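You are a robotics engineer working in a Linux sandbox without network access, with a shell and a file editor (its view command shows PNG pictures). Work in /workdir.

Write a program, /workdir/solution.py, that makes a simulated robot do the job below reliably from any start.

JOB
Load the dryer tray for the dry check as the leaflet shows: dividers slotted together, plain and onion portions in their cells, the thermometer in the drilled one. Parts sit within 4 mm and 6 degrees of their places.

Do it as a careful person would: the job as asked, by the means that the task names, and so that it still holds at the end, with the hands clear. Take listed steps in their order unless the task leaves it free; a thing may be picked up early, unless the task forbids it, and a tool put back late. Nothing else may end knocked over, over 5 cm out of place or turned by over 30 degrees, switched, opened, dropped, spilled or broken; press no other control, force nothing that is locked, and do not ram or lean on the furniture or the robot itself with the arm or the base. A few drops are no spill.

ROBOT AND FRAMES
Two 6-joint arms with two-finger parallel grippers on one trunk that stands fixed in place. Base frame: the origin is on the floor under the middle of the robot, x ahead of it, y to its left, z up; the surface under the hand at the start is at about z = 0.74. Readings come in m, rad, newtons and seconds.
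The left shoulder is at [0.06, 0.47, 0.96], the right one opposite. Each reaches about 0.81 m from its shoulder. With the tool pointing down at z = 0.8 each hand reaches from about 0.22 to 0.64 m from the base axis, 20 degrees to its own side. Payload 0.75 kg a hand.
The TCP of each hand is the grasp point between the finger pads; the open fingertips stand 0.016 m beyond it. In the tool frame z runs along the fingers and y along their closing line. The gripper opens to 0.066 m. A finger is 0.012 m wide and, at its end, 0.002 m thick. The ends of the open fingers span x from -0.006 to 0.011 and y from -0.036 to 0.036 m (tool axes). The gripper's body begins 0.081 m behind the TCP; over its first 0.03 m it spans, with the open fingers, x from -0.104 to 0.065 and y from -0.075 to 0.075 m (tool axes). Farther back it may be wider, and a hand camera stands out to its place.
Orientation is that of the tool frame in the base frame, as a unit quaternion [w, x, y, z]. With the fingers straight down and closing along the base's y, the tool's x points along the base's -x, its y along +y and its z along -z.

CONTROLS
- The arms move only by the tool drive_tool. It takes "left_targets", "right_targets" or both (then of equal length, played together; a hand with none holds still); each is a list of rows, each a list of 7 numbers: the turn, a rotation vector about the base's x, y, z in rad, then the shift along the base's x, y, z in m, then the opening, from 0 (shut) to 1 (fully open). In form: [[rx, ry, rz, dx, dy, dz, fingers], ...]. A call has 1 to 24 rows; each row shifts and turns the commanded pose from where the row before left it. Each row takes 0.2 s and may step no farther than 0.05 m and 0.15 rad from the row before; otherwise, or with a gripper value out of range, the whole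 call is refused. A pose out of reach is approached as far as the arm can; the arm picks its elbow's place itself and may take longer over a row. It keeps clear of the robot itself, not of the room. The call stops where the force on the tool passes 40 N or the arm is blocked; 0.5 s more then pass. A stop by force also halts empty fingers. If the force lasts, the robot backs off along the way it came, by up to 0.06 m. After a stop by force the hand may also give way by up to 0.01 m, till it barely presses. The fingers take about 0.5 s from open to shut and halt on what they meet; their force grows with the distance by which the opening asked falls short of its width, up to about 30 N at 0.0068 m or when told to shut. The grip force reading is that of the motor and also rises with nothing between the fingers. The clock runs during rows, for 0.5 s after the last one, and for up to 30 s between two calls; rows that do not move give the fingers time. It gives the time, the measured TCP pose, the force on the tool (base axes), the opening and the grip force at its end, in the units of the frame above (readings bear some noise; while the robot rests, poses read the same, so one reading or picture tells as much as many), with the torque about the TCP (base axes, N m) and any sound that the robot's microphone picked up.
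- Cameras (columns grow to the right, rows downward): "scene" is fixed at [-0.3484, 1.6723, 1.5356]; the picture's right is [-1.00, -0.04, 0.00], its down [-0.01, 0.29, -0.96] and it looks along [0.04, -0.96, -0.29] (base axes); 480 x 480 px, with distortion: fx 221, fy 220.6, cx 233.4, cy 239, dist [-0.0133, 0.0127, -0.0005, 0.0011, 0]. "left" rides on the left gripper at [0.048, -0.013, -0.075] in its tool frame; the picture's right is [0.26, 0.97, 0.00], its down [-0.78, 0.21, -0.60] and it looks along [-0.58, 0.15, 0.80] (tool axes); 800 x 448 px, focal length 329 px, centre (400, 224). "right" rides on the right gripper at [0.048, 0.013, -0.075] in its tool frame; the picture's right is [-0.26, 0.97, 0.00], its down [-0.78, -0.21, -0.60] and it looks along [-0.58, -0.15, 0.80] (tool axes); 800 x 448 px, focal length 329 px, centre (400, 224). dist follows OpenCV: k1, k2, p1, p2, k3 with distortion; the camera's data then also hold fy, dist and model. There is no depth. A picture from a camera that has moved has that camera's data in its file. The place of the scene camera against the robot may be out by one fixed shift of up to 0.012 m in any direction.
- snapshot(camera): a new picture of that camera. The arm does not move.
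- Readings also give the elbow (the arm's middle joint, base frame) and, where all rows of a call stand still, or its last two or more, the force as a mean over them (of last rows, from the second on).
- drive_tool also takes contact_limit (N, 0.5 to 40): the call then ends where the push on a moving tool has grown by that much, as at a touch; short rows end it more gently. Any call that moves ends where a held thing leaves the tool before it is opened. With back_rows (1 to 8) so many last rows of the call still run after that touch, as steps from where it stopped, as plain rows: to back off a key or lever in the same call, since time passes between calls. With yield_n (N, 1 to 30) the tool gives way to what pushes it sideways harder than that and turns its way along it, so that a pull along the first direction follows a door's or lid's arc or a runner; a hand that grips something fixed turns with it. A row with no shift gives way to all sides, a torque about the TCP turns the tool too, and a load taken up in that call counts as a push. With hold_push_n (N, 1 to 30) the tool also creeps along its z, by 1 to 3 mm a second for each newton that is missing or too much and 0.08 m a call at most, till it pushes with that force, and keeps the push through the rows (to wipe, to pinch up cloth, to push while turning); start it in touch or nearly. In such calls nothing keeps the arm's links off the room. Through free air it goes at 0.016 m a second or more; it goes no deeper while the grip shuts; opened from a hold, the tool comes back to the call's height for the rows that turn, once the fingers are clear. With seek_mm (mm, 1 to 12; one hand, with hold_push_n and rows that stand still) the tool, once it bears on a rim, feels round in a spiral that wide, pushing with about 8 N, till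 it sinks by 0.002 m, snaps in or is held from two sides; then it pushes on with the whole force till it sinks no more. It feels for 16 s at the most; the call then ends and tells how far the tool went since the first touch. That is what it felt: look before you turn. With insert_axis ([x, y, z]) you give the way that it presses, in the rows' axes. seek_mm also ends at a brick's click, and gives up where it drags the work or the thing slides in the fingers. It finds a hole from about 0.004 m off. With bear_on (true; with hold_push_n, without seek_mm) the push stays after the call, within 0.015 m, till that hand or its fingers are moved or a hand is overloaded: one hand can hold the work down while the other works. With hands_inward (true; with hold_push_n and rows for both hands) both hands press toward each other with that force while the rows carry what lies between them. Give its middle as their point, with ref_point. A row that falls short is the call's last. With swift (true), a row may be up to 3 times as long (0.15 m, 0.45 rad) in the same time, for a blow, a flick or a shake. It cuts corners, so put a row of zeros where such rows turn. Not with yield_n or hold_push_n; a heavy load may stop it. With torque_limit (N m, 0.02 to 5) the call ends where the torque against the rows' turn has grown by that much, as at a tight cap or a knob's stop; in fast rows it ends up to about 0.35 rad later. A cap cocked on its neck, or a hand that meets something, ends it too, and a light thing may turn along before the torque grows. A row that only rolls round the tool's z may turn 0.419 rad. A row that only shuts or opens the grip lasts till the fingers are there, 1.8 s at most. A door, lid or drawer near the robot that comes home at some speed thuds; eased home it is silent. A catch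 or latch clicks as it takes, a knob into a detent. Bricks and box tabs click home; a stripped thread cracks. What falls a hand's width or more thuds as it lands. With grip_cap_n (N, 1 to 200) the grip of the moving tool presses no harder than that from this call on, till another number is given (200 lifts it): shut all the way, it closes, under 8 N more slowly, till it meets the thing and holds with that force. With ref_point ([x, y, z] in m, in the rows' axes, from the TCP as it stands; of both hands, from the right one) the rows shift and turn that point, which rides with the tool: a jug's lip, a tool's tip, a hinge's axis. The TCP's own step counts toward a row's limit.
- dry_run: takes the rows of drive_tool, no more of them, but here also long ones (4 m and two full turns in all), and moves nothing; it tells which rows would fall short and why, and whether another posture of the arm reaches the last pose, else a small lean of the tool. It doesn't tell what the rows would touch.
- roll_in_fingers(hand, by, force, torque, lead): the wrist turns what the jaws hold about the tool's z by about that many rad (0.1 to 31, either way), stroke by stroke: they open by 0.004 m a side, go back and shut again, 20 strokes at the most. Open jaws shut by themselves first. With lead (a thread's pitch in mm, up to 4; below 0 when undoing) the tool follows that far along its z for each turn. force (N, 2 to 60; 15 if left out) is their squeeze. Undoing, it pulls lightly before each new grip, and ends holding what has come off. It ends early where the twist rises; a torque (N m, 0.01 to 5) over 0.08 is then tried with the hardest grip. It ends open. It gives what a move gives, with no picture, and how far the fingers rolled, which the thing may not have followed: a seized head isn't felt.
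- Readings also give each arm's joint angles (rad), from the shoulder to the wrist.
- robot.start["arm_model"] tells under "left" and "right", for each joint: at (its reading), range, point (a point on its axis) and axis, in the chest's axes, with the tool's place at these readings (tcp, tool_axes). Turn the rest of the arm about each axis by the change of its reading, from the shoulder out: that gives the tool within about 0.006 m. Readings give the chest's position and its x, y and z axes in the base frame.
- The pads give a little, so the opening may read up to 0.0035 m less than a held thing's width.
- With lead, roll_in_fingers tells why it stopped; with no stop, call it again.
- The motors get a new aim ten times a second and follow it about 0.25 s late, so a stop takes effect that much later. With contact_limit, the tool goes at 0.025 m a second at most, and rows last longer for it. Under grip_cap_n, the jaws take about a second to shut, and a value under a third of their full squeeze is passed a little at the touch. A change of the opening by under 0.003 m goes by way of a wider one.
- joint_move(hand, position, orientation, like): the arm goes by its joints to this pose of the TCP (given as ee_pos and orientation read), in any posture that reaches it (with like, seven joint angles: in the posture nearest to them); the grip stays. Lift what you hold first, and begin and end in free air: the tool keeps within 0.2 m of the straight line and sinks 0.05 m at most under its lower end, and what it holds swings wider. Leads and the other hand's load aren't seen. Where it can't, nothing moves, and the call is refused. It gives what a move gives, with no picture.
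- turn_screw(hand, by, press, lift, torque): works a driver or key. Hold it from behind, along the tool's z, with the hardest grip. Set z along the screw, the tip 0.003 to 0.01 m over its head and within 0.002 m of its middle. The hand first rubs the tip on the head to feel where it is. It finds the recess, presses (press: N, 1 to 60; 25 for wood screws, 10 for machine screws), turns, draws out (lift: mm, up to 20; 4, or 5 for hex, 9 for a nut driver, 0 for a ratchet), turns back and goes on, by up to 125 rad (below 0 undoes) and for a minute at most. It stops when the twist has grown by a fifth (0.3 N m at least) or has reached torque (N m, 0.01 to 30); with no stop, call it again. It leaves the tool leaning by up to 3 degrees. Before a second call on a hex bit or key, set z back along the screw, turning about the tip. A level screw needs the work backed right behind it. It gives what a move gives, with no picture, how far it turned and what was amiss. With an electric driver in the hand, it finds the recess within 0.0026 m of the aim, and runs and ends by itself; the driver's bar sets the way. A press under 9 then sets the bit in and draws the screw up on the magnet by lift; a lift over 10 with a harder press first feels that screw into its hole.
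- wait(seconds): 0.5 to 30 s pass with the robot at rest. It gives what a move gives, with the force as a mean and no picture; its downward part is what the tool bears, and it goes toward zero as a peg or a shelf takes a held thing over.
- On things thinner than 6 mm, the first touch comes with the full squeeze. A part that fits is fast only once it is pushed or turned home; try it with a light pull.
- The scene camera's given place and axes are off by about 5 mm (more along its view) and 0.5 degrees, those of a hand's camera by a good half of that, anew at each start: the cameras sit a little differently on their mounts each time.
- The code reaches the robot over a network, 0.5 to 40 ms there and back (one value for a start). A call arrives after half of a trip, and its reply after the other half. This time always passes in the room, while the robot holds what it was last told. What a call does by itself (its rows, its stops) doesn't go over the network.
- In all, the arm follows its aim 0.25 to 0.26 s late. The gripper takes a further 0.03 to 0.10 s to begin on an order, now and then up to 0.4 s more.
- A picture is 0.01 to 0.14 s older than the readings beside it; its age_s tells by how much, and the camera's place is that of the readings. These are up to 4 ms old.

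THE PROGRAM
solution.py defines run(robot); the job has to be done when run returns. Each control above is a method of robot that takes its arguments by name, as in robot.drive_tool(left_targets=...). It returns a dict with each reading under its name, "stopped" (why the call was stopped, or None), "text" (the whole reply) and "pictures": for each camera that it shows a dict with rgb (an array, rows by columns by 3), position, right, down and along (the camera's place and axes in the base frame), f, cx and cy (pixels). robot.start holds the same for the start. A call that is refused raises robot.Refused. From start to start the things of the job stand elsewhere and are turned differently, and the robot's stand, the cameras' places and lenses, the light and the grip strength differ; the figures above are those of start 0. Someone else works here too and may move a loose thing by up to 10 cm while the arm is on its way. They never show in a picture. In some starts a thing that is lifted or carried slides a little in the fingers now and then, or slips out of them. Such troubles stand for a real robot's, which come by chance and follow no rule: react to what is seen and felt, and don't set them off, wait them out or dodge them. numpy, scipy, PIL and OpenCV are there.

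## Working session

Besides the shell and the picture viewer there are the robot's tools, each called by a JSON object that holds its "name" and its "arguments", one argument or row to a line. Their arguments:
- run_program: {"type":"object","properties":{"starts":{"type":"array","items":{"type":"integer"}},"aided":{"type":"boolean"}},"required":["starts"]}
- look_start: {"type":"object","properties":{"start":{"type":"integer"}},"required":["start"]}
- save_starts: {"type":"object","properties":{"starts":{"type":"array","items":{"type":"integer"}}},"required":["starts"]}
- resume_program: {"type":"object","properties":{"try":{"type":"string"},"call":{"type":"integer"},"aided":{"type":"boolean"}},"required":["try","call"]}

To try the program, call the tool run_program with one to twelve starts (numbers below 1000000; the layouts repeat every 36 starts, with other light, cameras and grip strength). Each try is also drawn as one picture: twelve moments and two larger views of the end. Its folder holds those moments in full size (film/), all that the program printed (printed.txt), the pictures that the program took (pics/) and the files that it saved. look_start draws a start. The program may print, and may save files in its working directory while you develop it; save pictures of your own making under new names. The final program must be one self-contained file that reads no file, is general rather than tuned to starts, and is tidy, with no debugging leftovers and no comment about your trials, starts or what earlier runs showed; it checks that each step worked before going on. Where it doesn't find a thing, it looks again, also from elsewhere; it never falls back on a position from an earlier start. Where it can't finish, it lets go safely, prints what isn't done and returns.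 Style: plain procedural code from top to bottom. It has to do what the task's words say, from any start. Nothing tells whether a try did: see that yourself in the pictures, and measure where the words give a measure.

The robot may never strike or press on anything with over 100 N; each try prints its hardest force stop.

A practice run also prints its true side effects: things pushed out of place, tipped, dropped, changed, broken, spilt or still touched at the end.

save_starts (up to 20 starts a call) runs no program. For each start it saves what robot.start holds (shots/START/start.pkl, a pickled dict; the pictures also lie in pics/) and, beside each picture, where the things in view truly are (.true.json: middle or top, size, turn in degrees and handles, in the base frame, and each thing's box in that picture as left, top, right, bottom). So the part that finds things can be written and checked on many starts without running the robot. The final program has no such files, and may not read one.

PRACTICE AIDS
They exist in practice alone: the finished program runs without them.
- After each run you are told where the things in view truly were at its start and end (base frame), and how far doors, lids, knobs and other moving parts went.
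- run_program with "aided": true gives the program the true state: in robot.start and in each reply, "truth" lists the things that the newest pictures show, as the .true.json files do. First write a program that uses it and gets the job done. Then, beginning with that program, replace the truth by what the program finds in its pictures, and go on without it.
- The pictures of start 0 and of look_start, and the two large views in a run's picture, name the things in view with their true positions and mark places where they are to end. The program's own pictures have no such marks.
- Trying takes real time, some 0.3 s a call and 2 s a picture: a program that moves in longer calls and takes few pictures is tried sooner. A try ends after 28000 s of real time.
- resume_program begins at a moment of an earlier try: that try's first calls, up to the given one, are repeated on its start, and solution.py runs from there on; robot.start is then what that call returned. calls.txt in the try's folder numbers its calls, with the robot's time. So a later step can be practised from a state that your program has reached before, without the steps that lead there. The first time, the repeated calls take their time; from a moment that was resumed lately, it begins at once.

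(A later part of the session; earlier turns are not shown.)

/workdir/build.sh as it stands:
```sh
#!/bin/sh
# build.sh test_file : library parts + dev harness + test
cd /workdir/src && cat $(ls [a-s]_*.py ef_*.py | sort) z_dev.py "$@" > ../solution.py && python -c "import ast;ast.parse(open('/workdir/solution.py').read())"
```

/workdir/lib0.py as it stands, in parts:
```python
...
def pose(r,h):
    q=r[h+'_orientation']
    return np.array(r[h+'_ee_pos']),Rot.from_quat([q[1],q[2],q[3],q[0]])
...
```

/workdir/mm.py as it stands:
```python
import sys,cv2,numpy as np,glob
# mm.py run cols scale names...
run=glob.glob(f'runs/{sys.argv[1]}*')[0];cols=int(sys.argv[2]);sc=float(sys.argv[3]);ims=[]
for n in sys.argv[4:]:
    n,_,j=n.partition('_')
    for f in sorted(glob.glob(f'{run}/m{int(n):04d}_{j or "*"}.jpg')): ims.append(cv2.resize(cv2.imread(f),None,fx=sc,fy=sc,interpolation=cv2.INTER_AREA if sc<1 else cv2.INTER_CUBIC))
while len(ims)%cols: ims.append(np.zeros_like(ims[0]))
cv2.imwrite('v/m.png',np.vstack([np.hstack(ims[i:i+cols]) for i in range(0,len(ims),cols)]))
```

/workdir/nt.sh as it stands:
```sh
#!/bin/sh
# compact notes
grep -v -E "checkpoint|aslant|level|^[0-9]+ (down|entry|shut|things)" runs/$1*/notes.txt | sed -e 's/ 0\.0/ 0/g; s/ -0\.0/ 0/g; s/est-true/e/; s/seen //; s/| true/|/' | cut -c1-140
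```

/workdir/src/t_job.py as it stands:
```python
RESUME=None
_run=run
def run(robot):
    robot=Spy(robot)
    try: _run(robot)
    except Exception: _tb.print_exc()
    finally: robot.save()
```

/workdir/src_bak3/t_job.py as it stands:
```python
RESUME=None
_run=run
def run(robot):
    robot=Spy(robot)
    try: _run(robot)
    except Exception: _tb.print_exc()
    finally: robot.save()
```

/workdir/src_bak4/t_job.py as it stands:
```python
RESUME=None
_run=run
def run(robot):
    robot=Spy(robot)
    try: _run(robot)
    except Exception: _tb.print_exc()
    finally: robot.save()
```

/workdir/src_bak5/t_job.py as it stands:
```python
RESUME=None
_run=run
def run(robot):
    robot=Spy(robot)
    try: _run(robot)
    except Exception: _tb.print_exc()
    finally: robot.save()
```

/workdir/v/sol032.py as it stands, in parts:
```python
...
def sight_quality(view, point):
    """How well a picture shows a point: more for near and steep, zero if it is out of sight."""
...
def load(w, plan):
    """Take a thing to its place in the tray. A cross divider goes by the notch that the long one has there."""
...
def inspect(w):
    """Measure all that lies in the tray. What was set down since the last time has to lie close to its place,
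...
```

```bash
cd /workdir && export OMP_NUM_THREADS=1 OPENBLAS_NUM_THREADS=1; ./nt.sh 031_start14 | awk '/^6[5-9][0-9] |^[7-9][0-9][0-9] /{f=1} f' | grep -v -E "^   (cross|plain|onion|long)" | head -70; cat > c14.py <<'E'
import pickle,numpy as np,solution as S,glob
np.set_printoptions(precision=1,suppress=True,linewidth=200)
for f in sorted(glob.glob('runs/031_start14/k_*inspect.pkl'))[-3:]+['runs/032_start66/k_841_inspect.pkl']:
    w,(t,views,truth)=pickle.load(open(f,'rb'))
    print(f,w.tray.pose[:2,3]*1000,[(t.sort[0],round(max(S.sight_quality(v,t.pose[:3,3]) for v in views),1)) for t in w.things if t.name in S.COUNTS])
E
./build.sh t_job.py; python c14.py
```

```text
667 inspect tray-home -183.9 -0.2 0.6 0 0 0.4 0.70
   drilled 196.8 -46.8 off 1.6 -0.1 0 y0.1 0.90/0.97 ok true 1.2 0.8 0.5
672 before tray 0.2 0.4 0 0 0 0 0.69/0.69 n196 | 444 121 758 y-90 t0 e -0.7 3.4 1.2 y0.8
683 slid tray 0.7 -2.1 -1.1 
689 slid to tray -0.1 1.8 0 0 0 -0.1 0.63/0.65 n221 | 628 122 758 y-90 t0 e -0.9 4.4 0.6 y0.3
693 before tray 0 -0.1 0 0 0 0 0.64/0.64 n196 | 628 122 758 y-90 t0 e -0.9 4.2 0.6 y0.3
705 slid tray 0.4 -1.2 -0.1 
711 slid to tray 1.2 1.4 0 0 0 -0.1 0.64/0.64 n226 | 629 121 758 y-90 t0 e -0.8 4.5 0.6 y0.3
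718 spot 401.0 404.8 756.0 -> 402.3 403.1 763.5 tilt 92 09/0.09 0.45/0.50 0.20/0.24
718 offer 1.00725735276255 0
721 before thermo 0.1 0.1 -0.1 0 0 0 0.45 at 402.3 403.2 763.5 tilt 91.8
734 held thermo -0.8 -0.1 0.8 0 -1.8 -0.1 0.51 at 451.2 0.8 988.9 tilt 58.4
736 meet thermometer 1.1 0.8 0.8 
742 held thermo -0.5 -0.6 1.2 -0.3 -0.7 0.2 0.48 at 451.1 1.4 986.2 tilt 59.0 ([0.439, 006, 0.979], 62)
749 hole [('right', '-3.9 0.4'), ('left', '-4.0 -0.4')] 
749 held thermo 2.7 1.4 0.3 -0.9 0.6 0.5 0.40 at 581.7 -70.7 824.7 tilt 1.3 ([0.584, 075, 0.809], 3)
754 lower thermometer -1.0 0.3 -4.3 
761 placed thermo 1.0 -0.3 4.3 0.1 -0.4 -0.2
791 inspect tray-home 0.4 1.2 0.2 0 0 -0.1 0.63
   drilled 196.8 -46.8 off 1.6 -0.1 0 y0.1 0.38/0.86 ok true 1.2 3.8 0.5
798 found thermo 5.0 -5.4 -0.7 6.4 -3.2 -0.1 0.53 at 586.9 -78.6 791.6 tilt 7.1
801 before thermo -0.4 0.2 0 0 0 0 0.52 at 586.5 -78.4 791.6 tilt 7.1
811 hole [('right', '-3.2 1.0'), ('left', '-3.7 -0.3')] 
811 held thermo 2.5 0.2 -1.2 -0.5 1.6 0.3 0.42 at 578.9 -75.0 824.1 tilt 1.8 ([0.581, 079, 0.808], 3)
814 lower thermometer 0.1 -0.4 -0.2 
821 placed thermo -0.1 0.4 0.2 0 -0.3 0.1
851 inspect tray-home 0.3 1.1 0.4 0 0 -0.1 0.63
   drilled 196.8 -46.8 off 1.6 -0.1 0 y0.1 0.61/0.97 ok true 0.2 1.8 0.5
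858 found thermo 6.0 -3.3 -1.0 5.2 6.4 0.1 0.53 at 587.7 -76.6 791.5 tilt 8.2
861 before thermo -0.1 0.4 0 0 0 0 0.54 at 587.7 -76.2 791.5 tilt 8.2
871 hole [('right', '-1.9 -0.4'), ('left', '-2.2 -2.2')] 
871 held thermo 1.6 -0.8 -0.8 -0.1 -0.5 0.1 0.41 at 581.3 -76.7 832.1 tilt 1.0 ([0.583, 079, 0.816], 2)
873 lower thermometer 0.1 -1.4 -0.7 
880 placed thermo 0 1.4 0.7 0.3 -0.2 0.1
910 inspect tray-home 0.5 1.1 0.5 0 0 -0.1 0.64
   drilled 196.8 -46.8 off 1.6 -0.1 0 y0.1 0.49/0.39 ok true -1.8 -0.2 0.5
917 found thermo 3.0 -1.3 -1.2 6.4 0.7 0.2 0.52 at 585.0 -74.7 791.3 tilt 6.4
runs/031_start14/k_791_inspect.pkl [627.4 125.4] [('l', np.float64(8.1)), ('c', np.float64(4.6)), ('c', np.float64(8.0)), ('c', np.float64(2.3)), ('p', np.float64(11.5)), ('p', np.float64(11.9)), ('p', np.float64(7.7)), ('p', np.float64(5.7)), ('o', np.float64(3.5)), ('o', np.float64(10.8)), ('o', np.float64(2.3)), ('o', np.float64(1.9)), ('o', np.float64(6.2)), ('d', np.float64(3.6)), ('c', np.float64(6.4))]
runs/031_start14/k_851_inspect.pkl [627.4 125.4] [('l', np.float64(8.2)), ('c', np.float64(4.6)), ('c', np.float64(8.1)), ('c', np.float64(2.4)), ('p', np.float64(11.5)), ('p', np.float64(11.8)), ('p', np.float64(7.7)), ('p', np.float64(5.7)), ('o', np.float64(3.4)), ('o', np.float64(10.9)), ('o', np.float64(2.3)), ('o', np.float64(1.9)), ('o', np.float64(6.2)), ('d', np.float64(3.7)), ('c', np.float64(6.5))]
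runs/031_start14/k_910_inspect.pkl [627.5 125.3] [('l', np.float64(8.2)), ('c', np.float64(4.5)), ('c', np.float64(8.1)), ('c', np.float64(2.4)), ('p', np.float64(11.2)), ('p', np.float64(11.9)), ('p', np.float64(7.5)), ('p', np.float64(5.7)), ('o', np.float64(3.4)), ('o', np.float64(10.9)), ('o', np.float64(2.4)), ('o', np.float64(1.9)), ('o', np.float64(6.2)), ('d', np.float64(4.9)), ('c', np.float64(6.5))]
runs/032_start66/k_841_inspect.pkl [525.6  19.3] [('l', np.float64(4.0)), ('c', np.float64(4.2)), ('c', np.float64(14.0)), ('c', np.float64(6.5)), ('c', np.float64(15.7)), ('o', np.float64(15.3)), ('p', np.float64(12.5)), ('d', np.float64(16.4)), ('o', np.float64(3.5)), ('p', np.float64(11.4)), ('o', np.float64(4.1)), ('o', np.float64(11.1)), ('p', np.float64(20.5)), ('o', np.float64(11.6)), ('p', np.float64(22.1))]
```

```bash
cd /workdir && for r in runs/029* runs/03[12]*; do echo $r $(grep -E "found thermo|lower thermo" $r/notes.txt | cut -d' ' -f2,4- | cut -c1-120| tr '\n' ';'); done | cut -c6-330; python - <<'E'
import pickle,glob
for r in sorted(glob.glob('/workdir/runs/03[12]*')):
    L=pickle.load(open(r+'/log.pkl','rb'))
    for n,kw,x in L[::-1][:45]:
        t=[y for y in x.get('truth',[]) if 'button' in y['name']];d=[y for y in x.get('truth',[]) if 'drilled' in y['name']]
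        if t and d: print(r[-11:],t[0]['centre'],t[0]['tilt'],t[0]['foot_top_z'],d[0]['centre']);break
E
```

```text
029_start14 lower 2.0 0.9 -2.6 ;lower -0.8 -0.1 -1.0 ;
029_start30 lower -0.4 0.1 -1.7 ;lower -0.3 -1.0 -3.3 ;found -2.7 -2.9 -1.7 6.7 -4.7 0.2 seen 0.59 at 478.1 -179.9 790.9 tilt 8.1;
029_start39 lower 0.4 1.2 -0.5 ;found 0.7 -1.5 -0.6 2.4 1.8 -0.2 seen 0.55 at 535.2 -126.4 791.6 tilt 3.0;
029_start42
029_start43 lower 0.3 0.9 0.2 ;found 5.1 -1.3 -0.8 0.7 6.7 -0.4 seen 0.52 at 532.9 -127.9 791.4 tilt 6.7;
029_start47 lower 0.8 0.6 -0.3 ;found -0.4 -6.0 -2.1 8.0 1.4 -0.4 seen 0.51 at 534.3 -234.6 790.4 tilt 8.1;
029_start51
029_start63 lower 1.4 0.8 -0.1 ;found 4.1 -1.8 -0.3 3.4 8.0 -0.5 seen 0.56 at 541.0 -228.7 791.8 tilt 8.7;
031_start14 lower 1.5 -2.5 -1.0 ;lower -1.0 0.3 -4.3 ;found 5.0 -5.4 -0.7 6.4 -3.2 -0.1 seen 0.53 at 586.9 -78.6 791.6 tilt 7.1;lower 0.1 -0.4 -0.2 ;found 6.0 -3.3 -1.0 5.2 6.4 0.1 seen 0.53 at 587.7 -76.6 791.5 tilt 8.2;lower 0.1 -1.4 -0.7 ;found 3.0 -1.3 -1.2 6.4 0.7 0.2 seen 0.52 at 585.0 -74.7 791.3 tilt 6.4;
031_start42 lower -0.0 0.7 -1.0 ;found -1.0 0.3 -1.2 -1.9 -3.5 0.3 seen 0.56 at 580.8 -127.3 791.2 tilt 4.0;
031_start51 lower 0.4 -0.8 -2.0 ;found -0.4 1.7 -0.2 -2.9 -1.9 0.0 seen 0.51 at 585.8 -129.6 791.8 tilt 3.5;
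031_start54 lower -0.7 -0.3 0.2 ;found -0.2 -2.4 -1.1 3.8 -0.2 -0.1 seen 0.51 at 534.9 -128.1 791.2 tilt 3.8;
031_start55 lower 0.4 -1.1 -0.3 ;found 4.6 1.5 -1.5 -3.2 6.4 0.0 seen 0.56 at 484.7 -176.3 791.0 tilt 7.2;
031_start57 lower -0.2 1.1 -1.2 ;found 1.9 -1.3 -0.4 1.3 4.1 0.1 seen 0.53 at 536.0 -227.9 791.7 tilt 4.2;
032_start58 lower 0.3 -0.6 -1.0 ;found 1.1 1.7 -0.8 -3.5 1.4 -0.2 seen 0.52 at 485.5 -125.0 791.3 tilt 3.7;
032_start59 lower -0.6 0.9 -0.7 ;found -4.2 -1.2 -0.6 2.3 -6.8 0.2 seen 0.55 at 529.2 -234.2 791.4 tilt 7.2;
032_start60 lower 0.0 -0.4 -2.0 ;found 3.6 -2.2 -1.0 3.5 7.1 -0.4 seen 0.54 at 538.8 -228.9 791.2 tilt 7.9;
032_start61 lower -0.3 -0.2 -1.1 ;found 1.3 -3.0 0.2 4.8 0.6 -0.1 seen 0.53 at 487.9 -226.2 792.1 tilt 4.8;
032_start62 lower 0.6 0.6 0.8 ;found -0.9 2.3 -1.1 -3.9 -0.5 -0.4 seen 0.51 at 533.6 -176.5 791.0 tilt 3.9;
032_start64 lower 0.0 1.6 -0.2 ;found 0.3 -5.2 -0.8 7.8 -0.5 0.2 seen 0.58 at 481.2 -181.4 791.5 tilt 7.9;
032_start65 lower 2.7 1.9 2.3 ;found 4.3 1.4 -0.8 -3.2 6.9 -0.1 seen 0.56 at 525.8 -119.7 791.4 tilt 7.6;
032_start66 lower 0.7 0.2 0.1 ;lower -0.5 0.9 -1.2 ;found -0.5 -0.9 -1.1 3.6 -1.3 -0.5 seen 0.58 at 480.1 -177.1 791.4 tilt 3.8;
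032_start67
032_start68 lower 0.2 1.6 0.4 ;found 2.1 0.2 -0.4 -1.0 -0.3 -0.1 seen 0.51 at 488.1 -173.0 792.3 tilt 1.1;
032_start69 lower 1.4 1.9 1.4 ;found 0.7 -2.2 -0.5 1.5 2.6 -0.2 seen 0.44 at 531.5 -228.0 792.0 tilt 3.0;
032_start87
031_start14 [0.583, -0.076, 0.775] 10 [0.752, 0.798] [0.582, -0.074, 0.762]
031_start42 [0.581, -0.127, 0.775] 3 [0.754, 0.797] [0.582, -0.127, 0.762]
031_start51 [0.582, -0.126, 0.775] 4 [0.754, 0.797] [0.582, -0.127, 0.762]
031_start54 [0.533, -0.126, 0.775] 5 [0.753, 0.798] [0.533, -0.125, 0.762]
031_start55 [0.483, -0.175, 0.775] 9 [0.752, 0.799] [0.481, -0.176, 0.762]
031_start57 [0.531, -0.226, 0.775] 5 [0.753, 0.798] [0.53, -0.226, 0.762]
032_start58 [0.483, -0.124, 0.775] 3 [0.754, 0.797] [0.483, -0.125, 0.762]
032_start59 [0.531, -0.228, 0.775] 9 [0.752, 0.798] [0.532, -0.227, 0.762]
032_start60 [0.533, -0.227, 0.775] 9 [0.752, 0.798] [0.531, -0.226, 0.762]
032_start61 [0.484, -0.227, 0.775] 6 [0.753, 0.797] [0.483, -0.226, 0.762]
032_start62 [0.535, -0.176, 0.775] 5 [0.753, 0.798] [0.535, -0.177, 0.762]
032_start65 [0.531, -0.127, 0.775] 9 [0.752, 0.799] [0.529, -0.127, 0.762]
032_start66 [0.484, -0.176, 0.775] 2 [0.754, 0.797] [0.485, -0.175, 0.762]
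032_start67 [0.538, 0.408, 0.768] 180 [0.748, 0.789] [0.6, -0.398, 0.759]
032_start68 [0.482, -0.176, 0.775] 3 [0.754, 0.797] [0.481, -0.176, 0.762]
032_start69 [0.532, -0.231, 0.775] 3 [0.754, 0.797] [0.532, -0.23, 0.762]
032_start87 [0.651, 0.607, 0.76] 180 [0.74, 0.781] [0.618, -0.448, 0.751]
```

```bash
cd /workdir && python - <<'E'
import pickle,glob,re
for r in sorted(glob.glob('/workdir/runs/029*')+glob.glob('/workdir/runs/03[12]*')):
    N=[l.split() for l in open(r+'/notes.txt') if 'placed thermo' in l or 'hole [' in l]
    if not N: continue
    L=pickle.load(open(r+'/log.pkl','rb'));i0=int([n for n in N if n[1]=='hole'][0][0]);out=[];t=0
    for i,(n,kw,x) in enumerate(L):
        t=x.get('t',t)
        y=[y for y in x.get('truth',[]) if 'button' in y['name']]
        if y and i>=i0-1:
            s='z%d:%d'%(y[0]['centre'][2]*1000,y[0]['tilt'])
            if not out or out[-1][1]!=s: out.append((round(t),s))
    print(r[-11:],[n[0] for n in N],' '.join('%d/%s'%o for o in out),'end',round(t))
E
python mm.py 032_start59 3 0.6 $(grep "found thermo" runs/032_start59/notes.txt | cut -d' ' -f1) $(grep "held thermo" runs/032_start59/notes.txt | tail -1| cut -d' ' -f1)
```

```text
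Traceback (most recent call last):
  File "<stdin>", line 5, in <module>
IndexError: list index out of range
```

View /workdir/v/m.png

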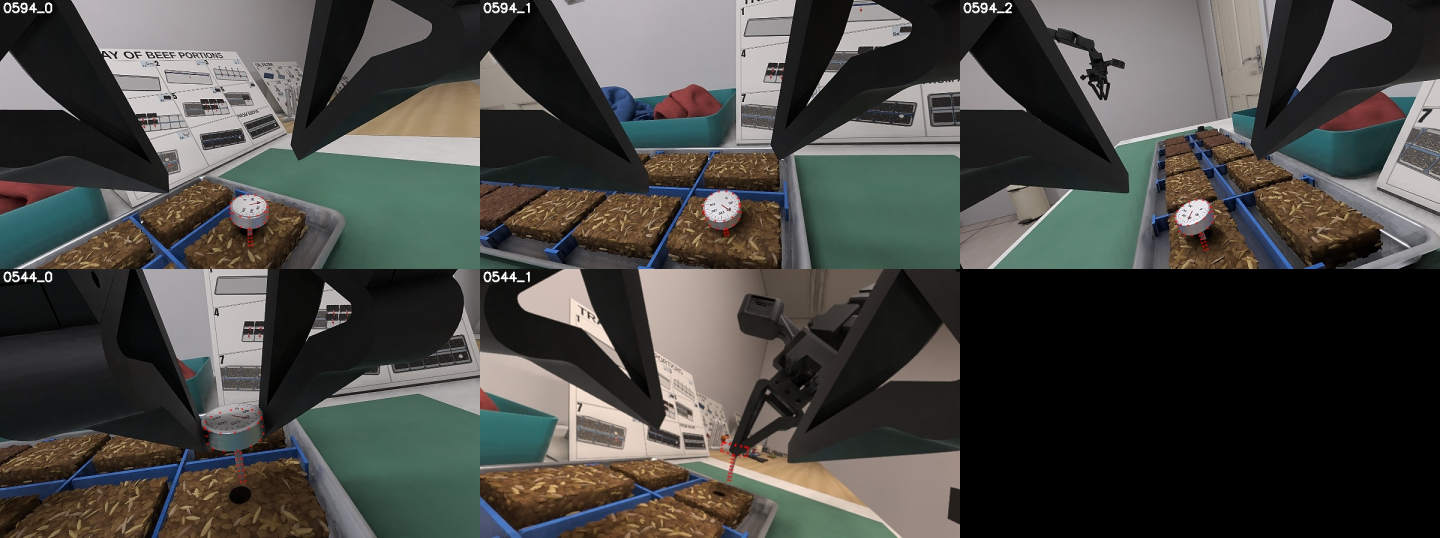

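```bash
cd /workdir && wc -l src/*.py && cat build.sh && cat src/a_base.py src/b_arm.py
```

```text
    73 src/a_base.py
   237 src/b_arm.py
   106 src/c_things.py
   262 src/d_see.py
   129 src/e_find.py
   178 src/ef_thermo.py
   263 src/f_plan.py
   198 src/g_look.py
   292 src/h_handle.py
   216 src/k_job.py
    85 src/m_run.py
    25 src/t_div.py
    30 src/t_drag.py
    14 src/t_flip.py
     7 src/t_job.py
     7 src/t_leaf.py
    25 src/t_m2.py
    18 src/t_m3.py
    23 src/t_motion.py
    24 src/t_push.py
    25 src/t_set.py
    12 src/t_survey.py
    17 src/t_th.py
    19 src/t_trim.py
    82 src/z_dev.py
  2367 total
#!/bin/sh
# build.sh test_file : library parts + dev harness + test
cd /workdir/src && cat $(ls [a-s]_*.py ef_*.py | sort) z_dev.py "$@" > ../solution.py && python -c "import ast;ast.parse(open('/workdir/solution.py').read())"
"""Load the dryer tray: dividers, portions and thermometer, in the leaflet's order."""
import itertools
from types import SimpleNamespace

import cv2
import numpy as np
from scipy.spatial.transform import Rotation

HANDS = ("left", "right")
UP = np.array([0.0, 0.0, 1.0])


class Trouble(Exception):
    """A step has failed."""


# ------------------------------------------------------------------ geometry

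def turn(vector):
    return Rotation.from_rotvec(vector).as_matrix()


def turn_of(matrix):
    return Rotation.from_matrix(matrix).as_rotvec()


def frame(rotation, position):
    pose = np.eye(4)
    pose[:3, :3], pose[:3, 3] = rotation, position
    return pose


def shift(x=0.0, y=0.0, z=0.0):
    return frame(np.eye(3), (x, y, z))


def about(axis, angle):
    """A turn about the x (0), y (1) or z (2) axis, as a pose."""
    pose, i, j = np.eye(4), (axis + 1) % 3, (axis + 2) % 3
    pose[i, i] = pose[j, j] = np.cos(angle)
    pose[j, i], pose[i, j] = np.sin(angle), -np.sin(angle)
    return pose


def flat(x, y, z, yaw):
    return shift(x, y, z) @ about(2, yaw)


def yaw_of(pose):
    return np.arctan2(pose[1, 0], pose[0, 0])


def inverse(pose):
    return frame(pose[:3, :3].T, -pose[:3, :3].T @ pose[:3, 3])


def place_of(pose, points):
    return np.asarray(points) @ pose[:3, :3].T + pose[:3, 3]


def nudged(pose, step):
    """The pose after a shift and a turn about its own origin, both in outer axes."""
    return frame(turn(step[3:]) @ pose[:3, :3], pose[:3, 3] + step[:3])


def step_between(a, b):
    return np.r_[b[:3, 3] - a[:3, 3], turn_of(b[:3, :3] @ a[:3, :3].T)]


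def unit(vector):
    return vector / np.linalg.norm(vector, axis=-1, keepdims=True)


# ------------------------------------------------------------------ the arms

SHOULDER = (0.06, 0.47, 0.96)
ELBOW_OFFSET, UPPER_ARM, FOREARM, HAND_LENGTH = 0.0595, 0.3, 0.3, 0.2
JOINT_LOW = np.array([-2.0, -1.0, 0.5, -2.2, 0.25, -2.95])
JOINT_HIGH = np.array([2.0, 1.21, 2.6, 2.2, 2.1, 2.95])
STIFFNESS = np.array([43.0, 133.0, 227.0, 25.0, 85.0, 14.0])
STRETCHED_ELBOW, FULL_OPENING = 0.92, 0.066


def new_arm(name, start):
    """An arm's state. Offsets, base and mount are refined from its camera's pictures."""
    side = 1 if name == "left" else -1
    arm = SimpleNamespace(name=name, side=side, offsets=np.zeros(6), fingers=1.0,
                          base=shift(SHOULDER[0], side * SHOULDER[1], SHOULDER[2]),
                          play=np.zeros(6))
    arm.given_base = arm.base.copy()
    read_arm(arm, start)
    picture = start["pictures"][name]
    axes = np.array([picture["right"], picture["down"], picture["along"]]).T
    arm.mount = inverse(tool_pose(arm)) @ frame(turn(turn_of(axes)), picture["position"])
    arm.given_mount = arm.mount.copy()
    arm.focal, arm.centre = picture["f"], np.array([picture["cx"], picture["cy"]]) - 0.5
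    return arm


def chain(side, base, q):
    """The tool's pose, and each joint's axis and a point on it."""
    pose, axes, points = base, [], []
    links = (None, None, shift(ELBOW_OFFSET, 0, UPPER_ARM), shift(0, 0, FOREARM), None, None)
    for angle, axis, link in zip(q, (2, 1, 1, 2, 1, 2), links):
        sign = -side if axis == 2 else 1
        pose = (pose if link is None else pose @ link) @ about(axis, sign * angle)
        axes.append(sign * pose[:3, axis])
        points.append(pose[:3, 3])
    return pose @ shift(0, 0, HAND_LENGTH), np.array(axes), np.array(points)


def tool_pose(arm, q=None):
    """Where the tool truly is at these joint readings."""
    return chain(arm.side, arm.base, (arm.q if q is None else q) + arm.offsets)[0]


def joints_for(arm, poses):
    """The joint readings that put the tool at a pose (or at each of many), or as near as the arm stretches."""
    local = np.moveaxis(inverse(arm.base) @ poses, (-2, -1), (0, 1))
    x, y, z = local[:3, 3] - HAND_LENGTH * local[:3, 2]
    chord, out = np.hypot(ELBOW_OFFSET, UPPER_ARM), np.hypot(x, y)
    crank, heading = np.arctan2(ELBOW_OFFSET, UPPER_ARM), np.arctan2(y, x)
    bend = np.arccos(np.clip((out**2 + z**2 - chord**2 - FOREARM**2) / (2 * chord * FOREARM), -1, 1))
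    shoulder = np.arctan2(out, z) - crank - np.arctan2(FOREARM * np.sin(bend), chord + FOREARM * np.cos(bend))
    pitch = shoulder + bend + crank
    ahead = np.cos(heading) * local[0] + np.sin(heading) * local[1]
    across = np.cos(heading) * local[1] - np.sin(heading) * local[0]
    under, along = np.cos(pitch) * ahead - np.sin(pitch) * local[2], np.sin(pitch) * ahead + np.cos(pitch) * local[2]
    return np.stack([-arm.side * heading, shoulder, bend + crank, -arm.side * np.arctan2(across[2], under[2]),
                     np.arccos(np.clip(along[2], -1, 1)), -arm.side * np.arctan2(along[1], -along[0])],
                    axis=-1) - arm.offsets


def joint_margin(arm, poses):
    """How far the joints stay from their limits at a pose (or at each of many); below zero it is out of reach."""
    q = joints_for(arm, poses)
    return np.minimum(q - JOINT_LOW, JOINT_HIGH - q).min(axis=-1)


def read_arm(arm, reply):
    q = np.delete(reply[arm.name + "_joint angles"], 2)
    pose, axes, points = chain(arm.side, arm.given_base, q)
    levers = np.cross(axes, pose[:3, 3] - points).T
    miss = reply[arm.name + "_ee_pos"] - pose[:3, 3]
    arm.q = q + levers.T @ np.linalg.solve(levers @ levers.T + 0.05 * np.eye(3), miss)
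    arm.width = reply[arm.name + "_grip_width"]
    arm.force = np.array(reply[arm.name + "_force"])
    arm.torques = np.r_[np.cross(axes[:3], points[4] - points[:3]) @ arm.force,
                        axes[3:] @ reply[arm.name + "_ft_torque"]]


def half_play(q):
    """Half of the stretch over which friction holds each joint while its command moves."""
    stretch = UPPER_ARM * np.sin(q[1] + 0.2) + FOREARM * np.sin(q[1] + q[2])
    return np.array([0.0028, 0.0085 + 0.023 * stretch, 0.0075, 0.002, 0.0033, 0.0038])


def sag(q):
    """How far the joints rest from their commands, friction apart."""
    return np.array([0, 0.018 + half_play(q)[1], -0.017, 0, 0.002, 0])


def commands_along(arm, path, relax):
    """Joint commands that make the joints follow the path: each reversal first takes up the play.
    With `relax`, a joint that pauses stops pulling against its friction."""
    play, last = np.clip(arm.play, -1, 1), arm.q
    commands = [last + arm.play * half_play(last) - sag(last)]
    for q in path:
        moving = np.abs(q - last) > 0.0009
        play = np.where(moving, np.sign(q - last), play * (not relax))
        if len(commands) == 1 and len(path) > 1 and np.abs(play - arm.play).max() > 0.5:
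            commands.append(last + play * half_play(last) - sag(last))
        last = np.where(moving, q, last)
        commands.append(last + play * half_play(last) - sag(last))
    return commands, play


def by_turns(w, paths):
    """What is left of the paths, in stairs on which a stretched arm moves its shoulder and its elbow by turns."""
    now = np.array([w.arms[hand].q for hand in paths])
    points = np.stack(list(paths.values()), axis=1)
    points, stairs = [now, *points[np.abs(points - now).sum(axis=(1, 2)).argmin():]], []
        if min(a[:, 2].min(), b[:, 2].min()) > STRETCHED_ELBOW:
            stairs.append(b)
            continue
        steps = np.linspace(a, b, 2 + int(np.abs(b - a)[:, 2].max() / 0.025))
        for low, high in zip(steps, steps[1:]):
            corner = high.copy()
            corner[:, 1:3] = np.minimum(low, high)[:, 1:3]
            stairs += [corner, corner, high, high]
    return dict(zip(paths, np.stack(stairs, axis=1)))


def rows_for(arm, commands, fingers):
    poses = [chain(arm.side, arm.given_base, q)[0] for q in commands]
    steps = [step_between(a, b) for a, b in zip(poses, poses[1:])]
    return [[*map(float, step[3:]), *map(float, step[:3]), float(fingers)] for step in steps]


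def split_long(rows):
    """Cut rows that step too far into equal parts, for all hands alike."""
    count = max(map(len, rows.values()))
    rows = {hand: [[0.0] * 6 + r[0][6:]] * (count - len(r)) + r for hand, r in rows.items()}
    result = {hand: [] for hand in rows}
    for i in range(count):
        parts = 1 + int(max(max(np.linalg.norm(r[i][:3]) / 0.149, np.linalg.norm(r[i][3:6]) / 0.049)
                            for r in rows.values()))
        for hand, r in rows.items():
            result[hand] += [[value / parts for value in r[i][:6]] + r[i][6:]] * parts
    return result


def drive(w, rows, **options):
    """Play rows of any number and read the arms. A call that is stopped is a trouble."""
    for first in range(0, max(map(len, rows.values())), 24):
        reply = w.robot.drive_tool(**{hand + "_targets": r[first:first + 24] for hand, r in rows.items()}, **options)
        for arm in w.arms.values():
            read_arm(arm, reply)
        if reply["stopped"]:
            for arm in (w.arms[hand] for hand in rows):
                arm.play = np.clip(([0, 0.8, 0.2, 0, 0, 0] - arm.torques) / STIFFNESS / half_play(arm.q), -1, 1)
            raise Trouble("a move was stopped: " + reply["stopped"])


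def follow(w, paths, rest=1, touching=False, relax=False):
    """Drive the hands along joint paths of equal length; what a touching hand falls short by stays as a push.

    In a stretched arm the friction of shoulder and elbow together can read as a force that stops the call.
    """
    plans = {hand: commands_along(w.arms[hand], path, relax) for hand, path in paths.items()}
    try:
        drive(w, split_long({hand: rows_for(w.arms[hand], commands + commands[-1:] * rest, w.arms[hand].fingers)
                             for hand, (commands, _) in plans.items()}))
    except Trouble as stop:
        if relax or "force" not in str(stop) or all(w.arms[hand].q[2] > STRETCHED_ELBOW for hand in paths):
            raise
        note(w, "by turns", str(stop)[:60], [w.arms[hand].q[1:3].round(2).tolist() for hand in paths])
        return follow(w, by_turns(w, paths), rest, touching, relax=True)
    for hand, (_, play) in plans.items():
        arm = w.arms[hand]
        short = paths[hand][-1] - arm.q
        blocked = touching & (np.abs(short) > 0.004)
        arm.play = play + blocked * short / half_play(arm.q)


def without_reversal(arm, q):
    """Joints near q that spare the shoulder a small reversal, whose play would spoil a fine move."""
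    back = arm.q[1] - q[1]
    if not 0 < back * np.clip(arm.play[1], -1, 1) < 0.012:
        return q
    pose, axes, points = chain(arm.side, arm.base, q + arm.offsets)
    effect = (np.c_[np.cross(axes, pose[:3, 3] - points), axes] * [1, 1, 0.3, 0.1, 0.1, 0.1]).T
    others = np.linalg.lstsq(np.delete(effect, 1, axis=1), -back * effect[:, 1], rcond=None)[0]
    return q + np.insert(others, 1, back)


def line(w, goals, pace=0.03, rest=1, touching=False):
    """Move the tools in straight lines to their goals, by `pace` metres a row."""
    starts = {hand: tool_pose(w.arms[hand]) for hand in goals}
    steps = {hand: step_between(starts[hand], goal) for hand, goal in goals.items()}
    count = 1 + int(max(max(np.linalg.norm(s[:3]), np.linalg.norm(s[3:]) / 4) for s in steps.values()) / pace)
    paths = {}
    for hand in goals:
        arm = w.arms[hand]
        path = joints_for(arm, np.array([nudged(starts[hand], steps[hand] * (i + 1) / count) for i in range(count)]))
        path = np.clip(np.unwrap([arm.q, *path], axis=0)[1:], JOINT_LOW - 0.1, JOINT_HIGH + [0.1, 0.01, 0.1, 0.1, 0.1, 0.1])
        paths[hand] = [without_reversal(arm, q) for q in path] if pace < 0.015 else path
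    follow(w, paths, rest, touching)


def miss_of(w, goals):
    return max((goal[:3, 3] - tool_pose(w.arms[hand])[:3, 3] for hand, goal in goals.items()), key=np.linalg.norm)


def raised(goals, height):
    return {hand: shift(z=height) @ goal for hand, goal in goals.items()}


def settle(w, goals, tolerance=0.0009, touching=False, axes=2):
    """Move to the goals slowly, and again while the tools stand beside them."""
    for _ in range(5):
        line(w, goals, 0.008, touching=touching)
        if np.abs(miss_of(w, goals)[:axes]).max() < tolerance:
            break


def travel(w, goals, arch=0.04, pace=0.04):
    """Move the tools in arches through free air; the wrists turn as their joints allow."""
    ends = {hand: joints_for(w.arms[hand], goal) for hand, goal in goals.items()}
    starts = {hand: tool_pose(w.arms[hand]) for hand in goals}
    count = 1 + int(max(max(np.linalg.norm(goals[hand][:3, 3] - starts[hand][:3, 3]),
                            np.abs(ends[hand] - w.arms[hand].q).max() / 3) for hand in goals) / pace)
    paths = {hand: [] for hand in goals}
    for (hand, goal), i in itertools.product(goals.items(), range(count)):
        arm, part = w.arms[hand], (i + 1) / count
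        q = arm.q + part * (ends[hand] - arm.q)
        pose = tool_pose(arm, q)
        pose[:3, 3] = starts[hand][:3, 3] + part * (goal[:3, 3] - starts[hand][:3, 3])
        pose[2, 3] += min(arch, 0.02 * (i + 1), 0.02 * (count - 1 - i))
        paths[hand].append(joints_for(arm, pose) if joint_margin(arm, pose) > -0.02 else q)
    follow(w, paths, rest=2)


def set_fingers(w, hands, width):
    for hand in hands:
        w.arms[hand].fingers = min(width / FULL_OPENING, 1.0)
    drive(w, {hand: [[0.0] * 6 + [w.arms[hand].fingers]] for hand in hands})
```

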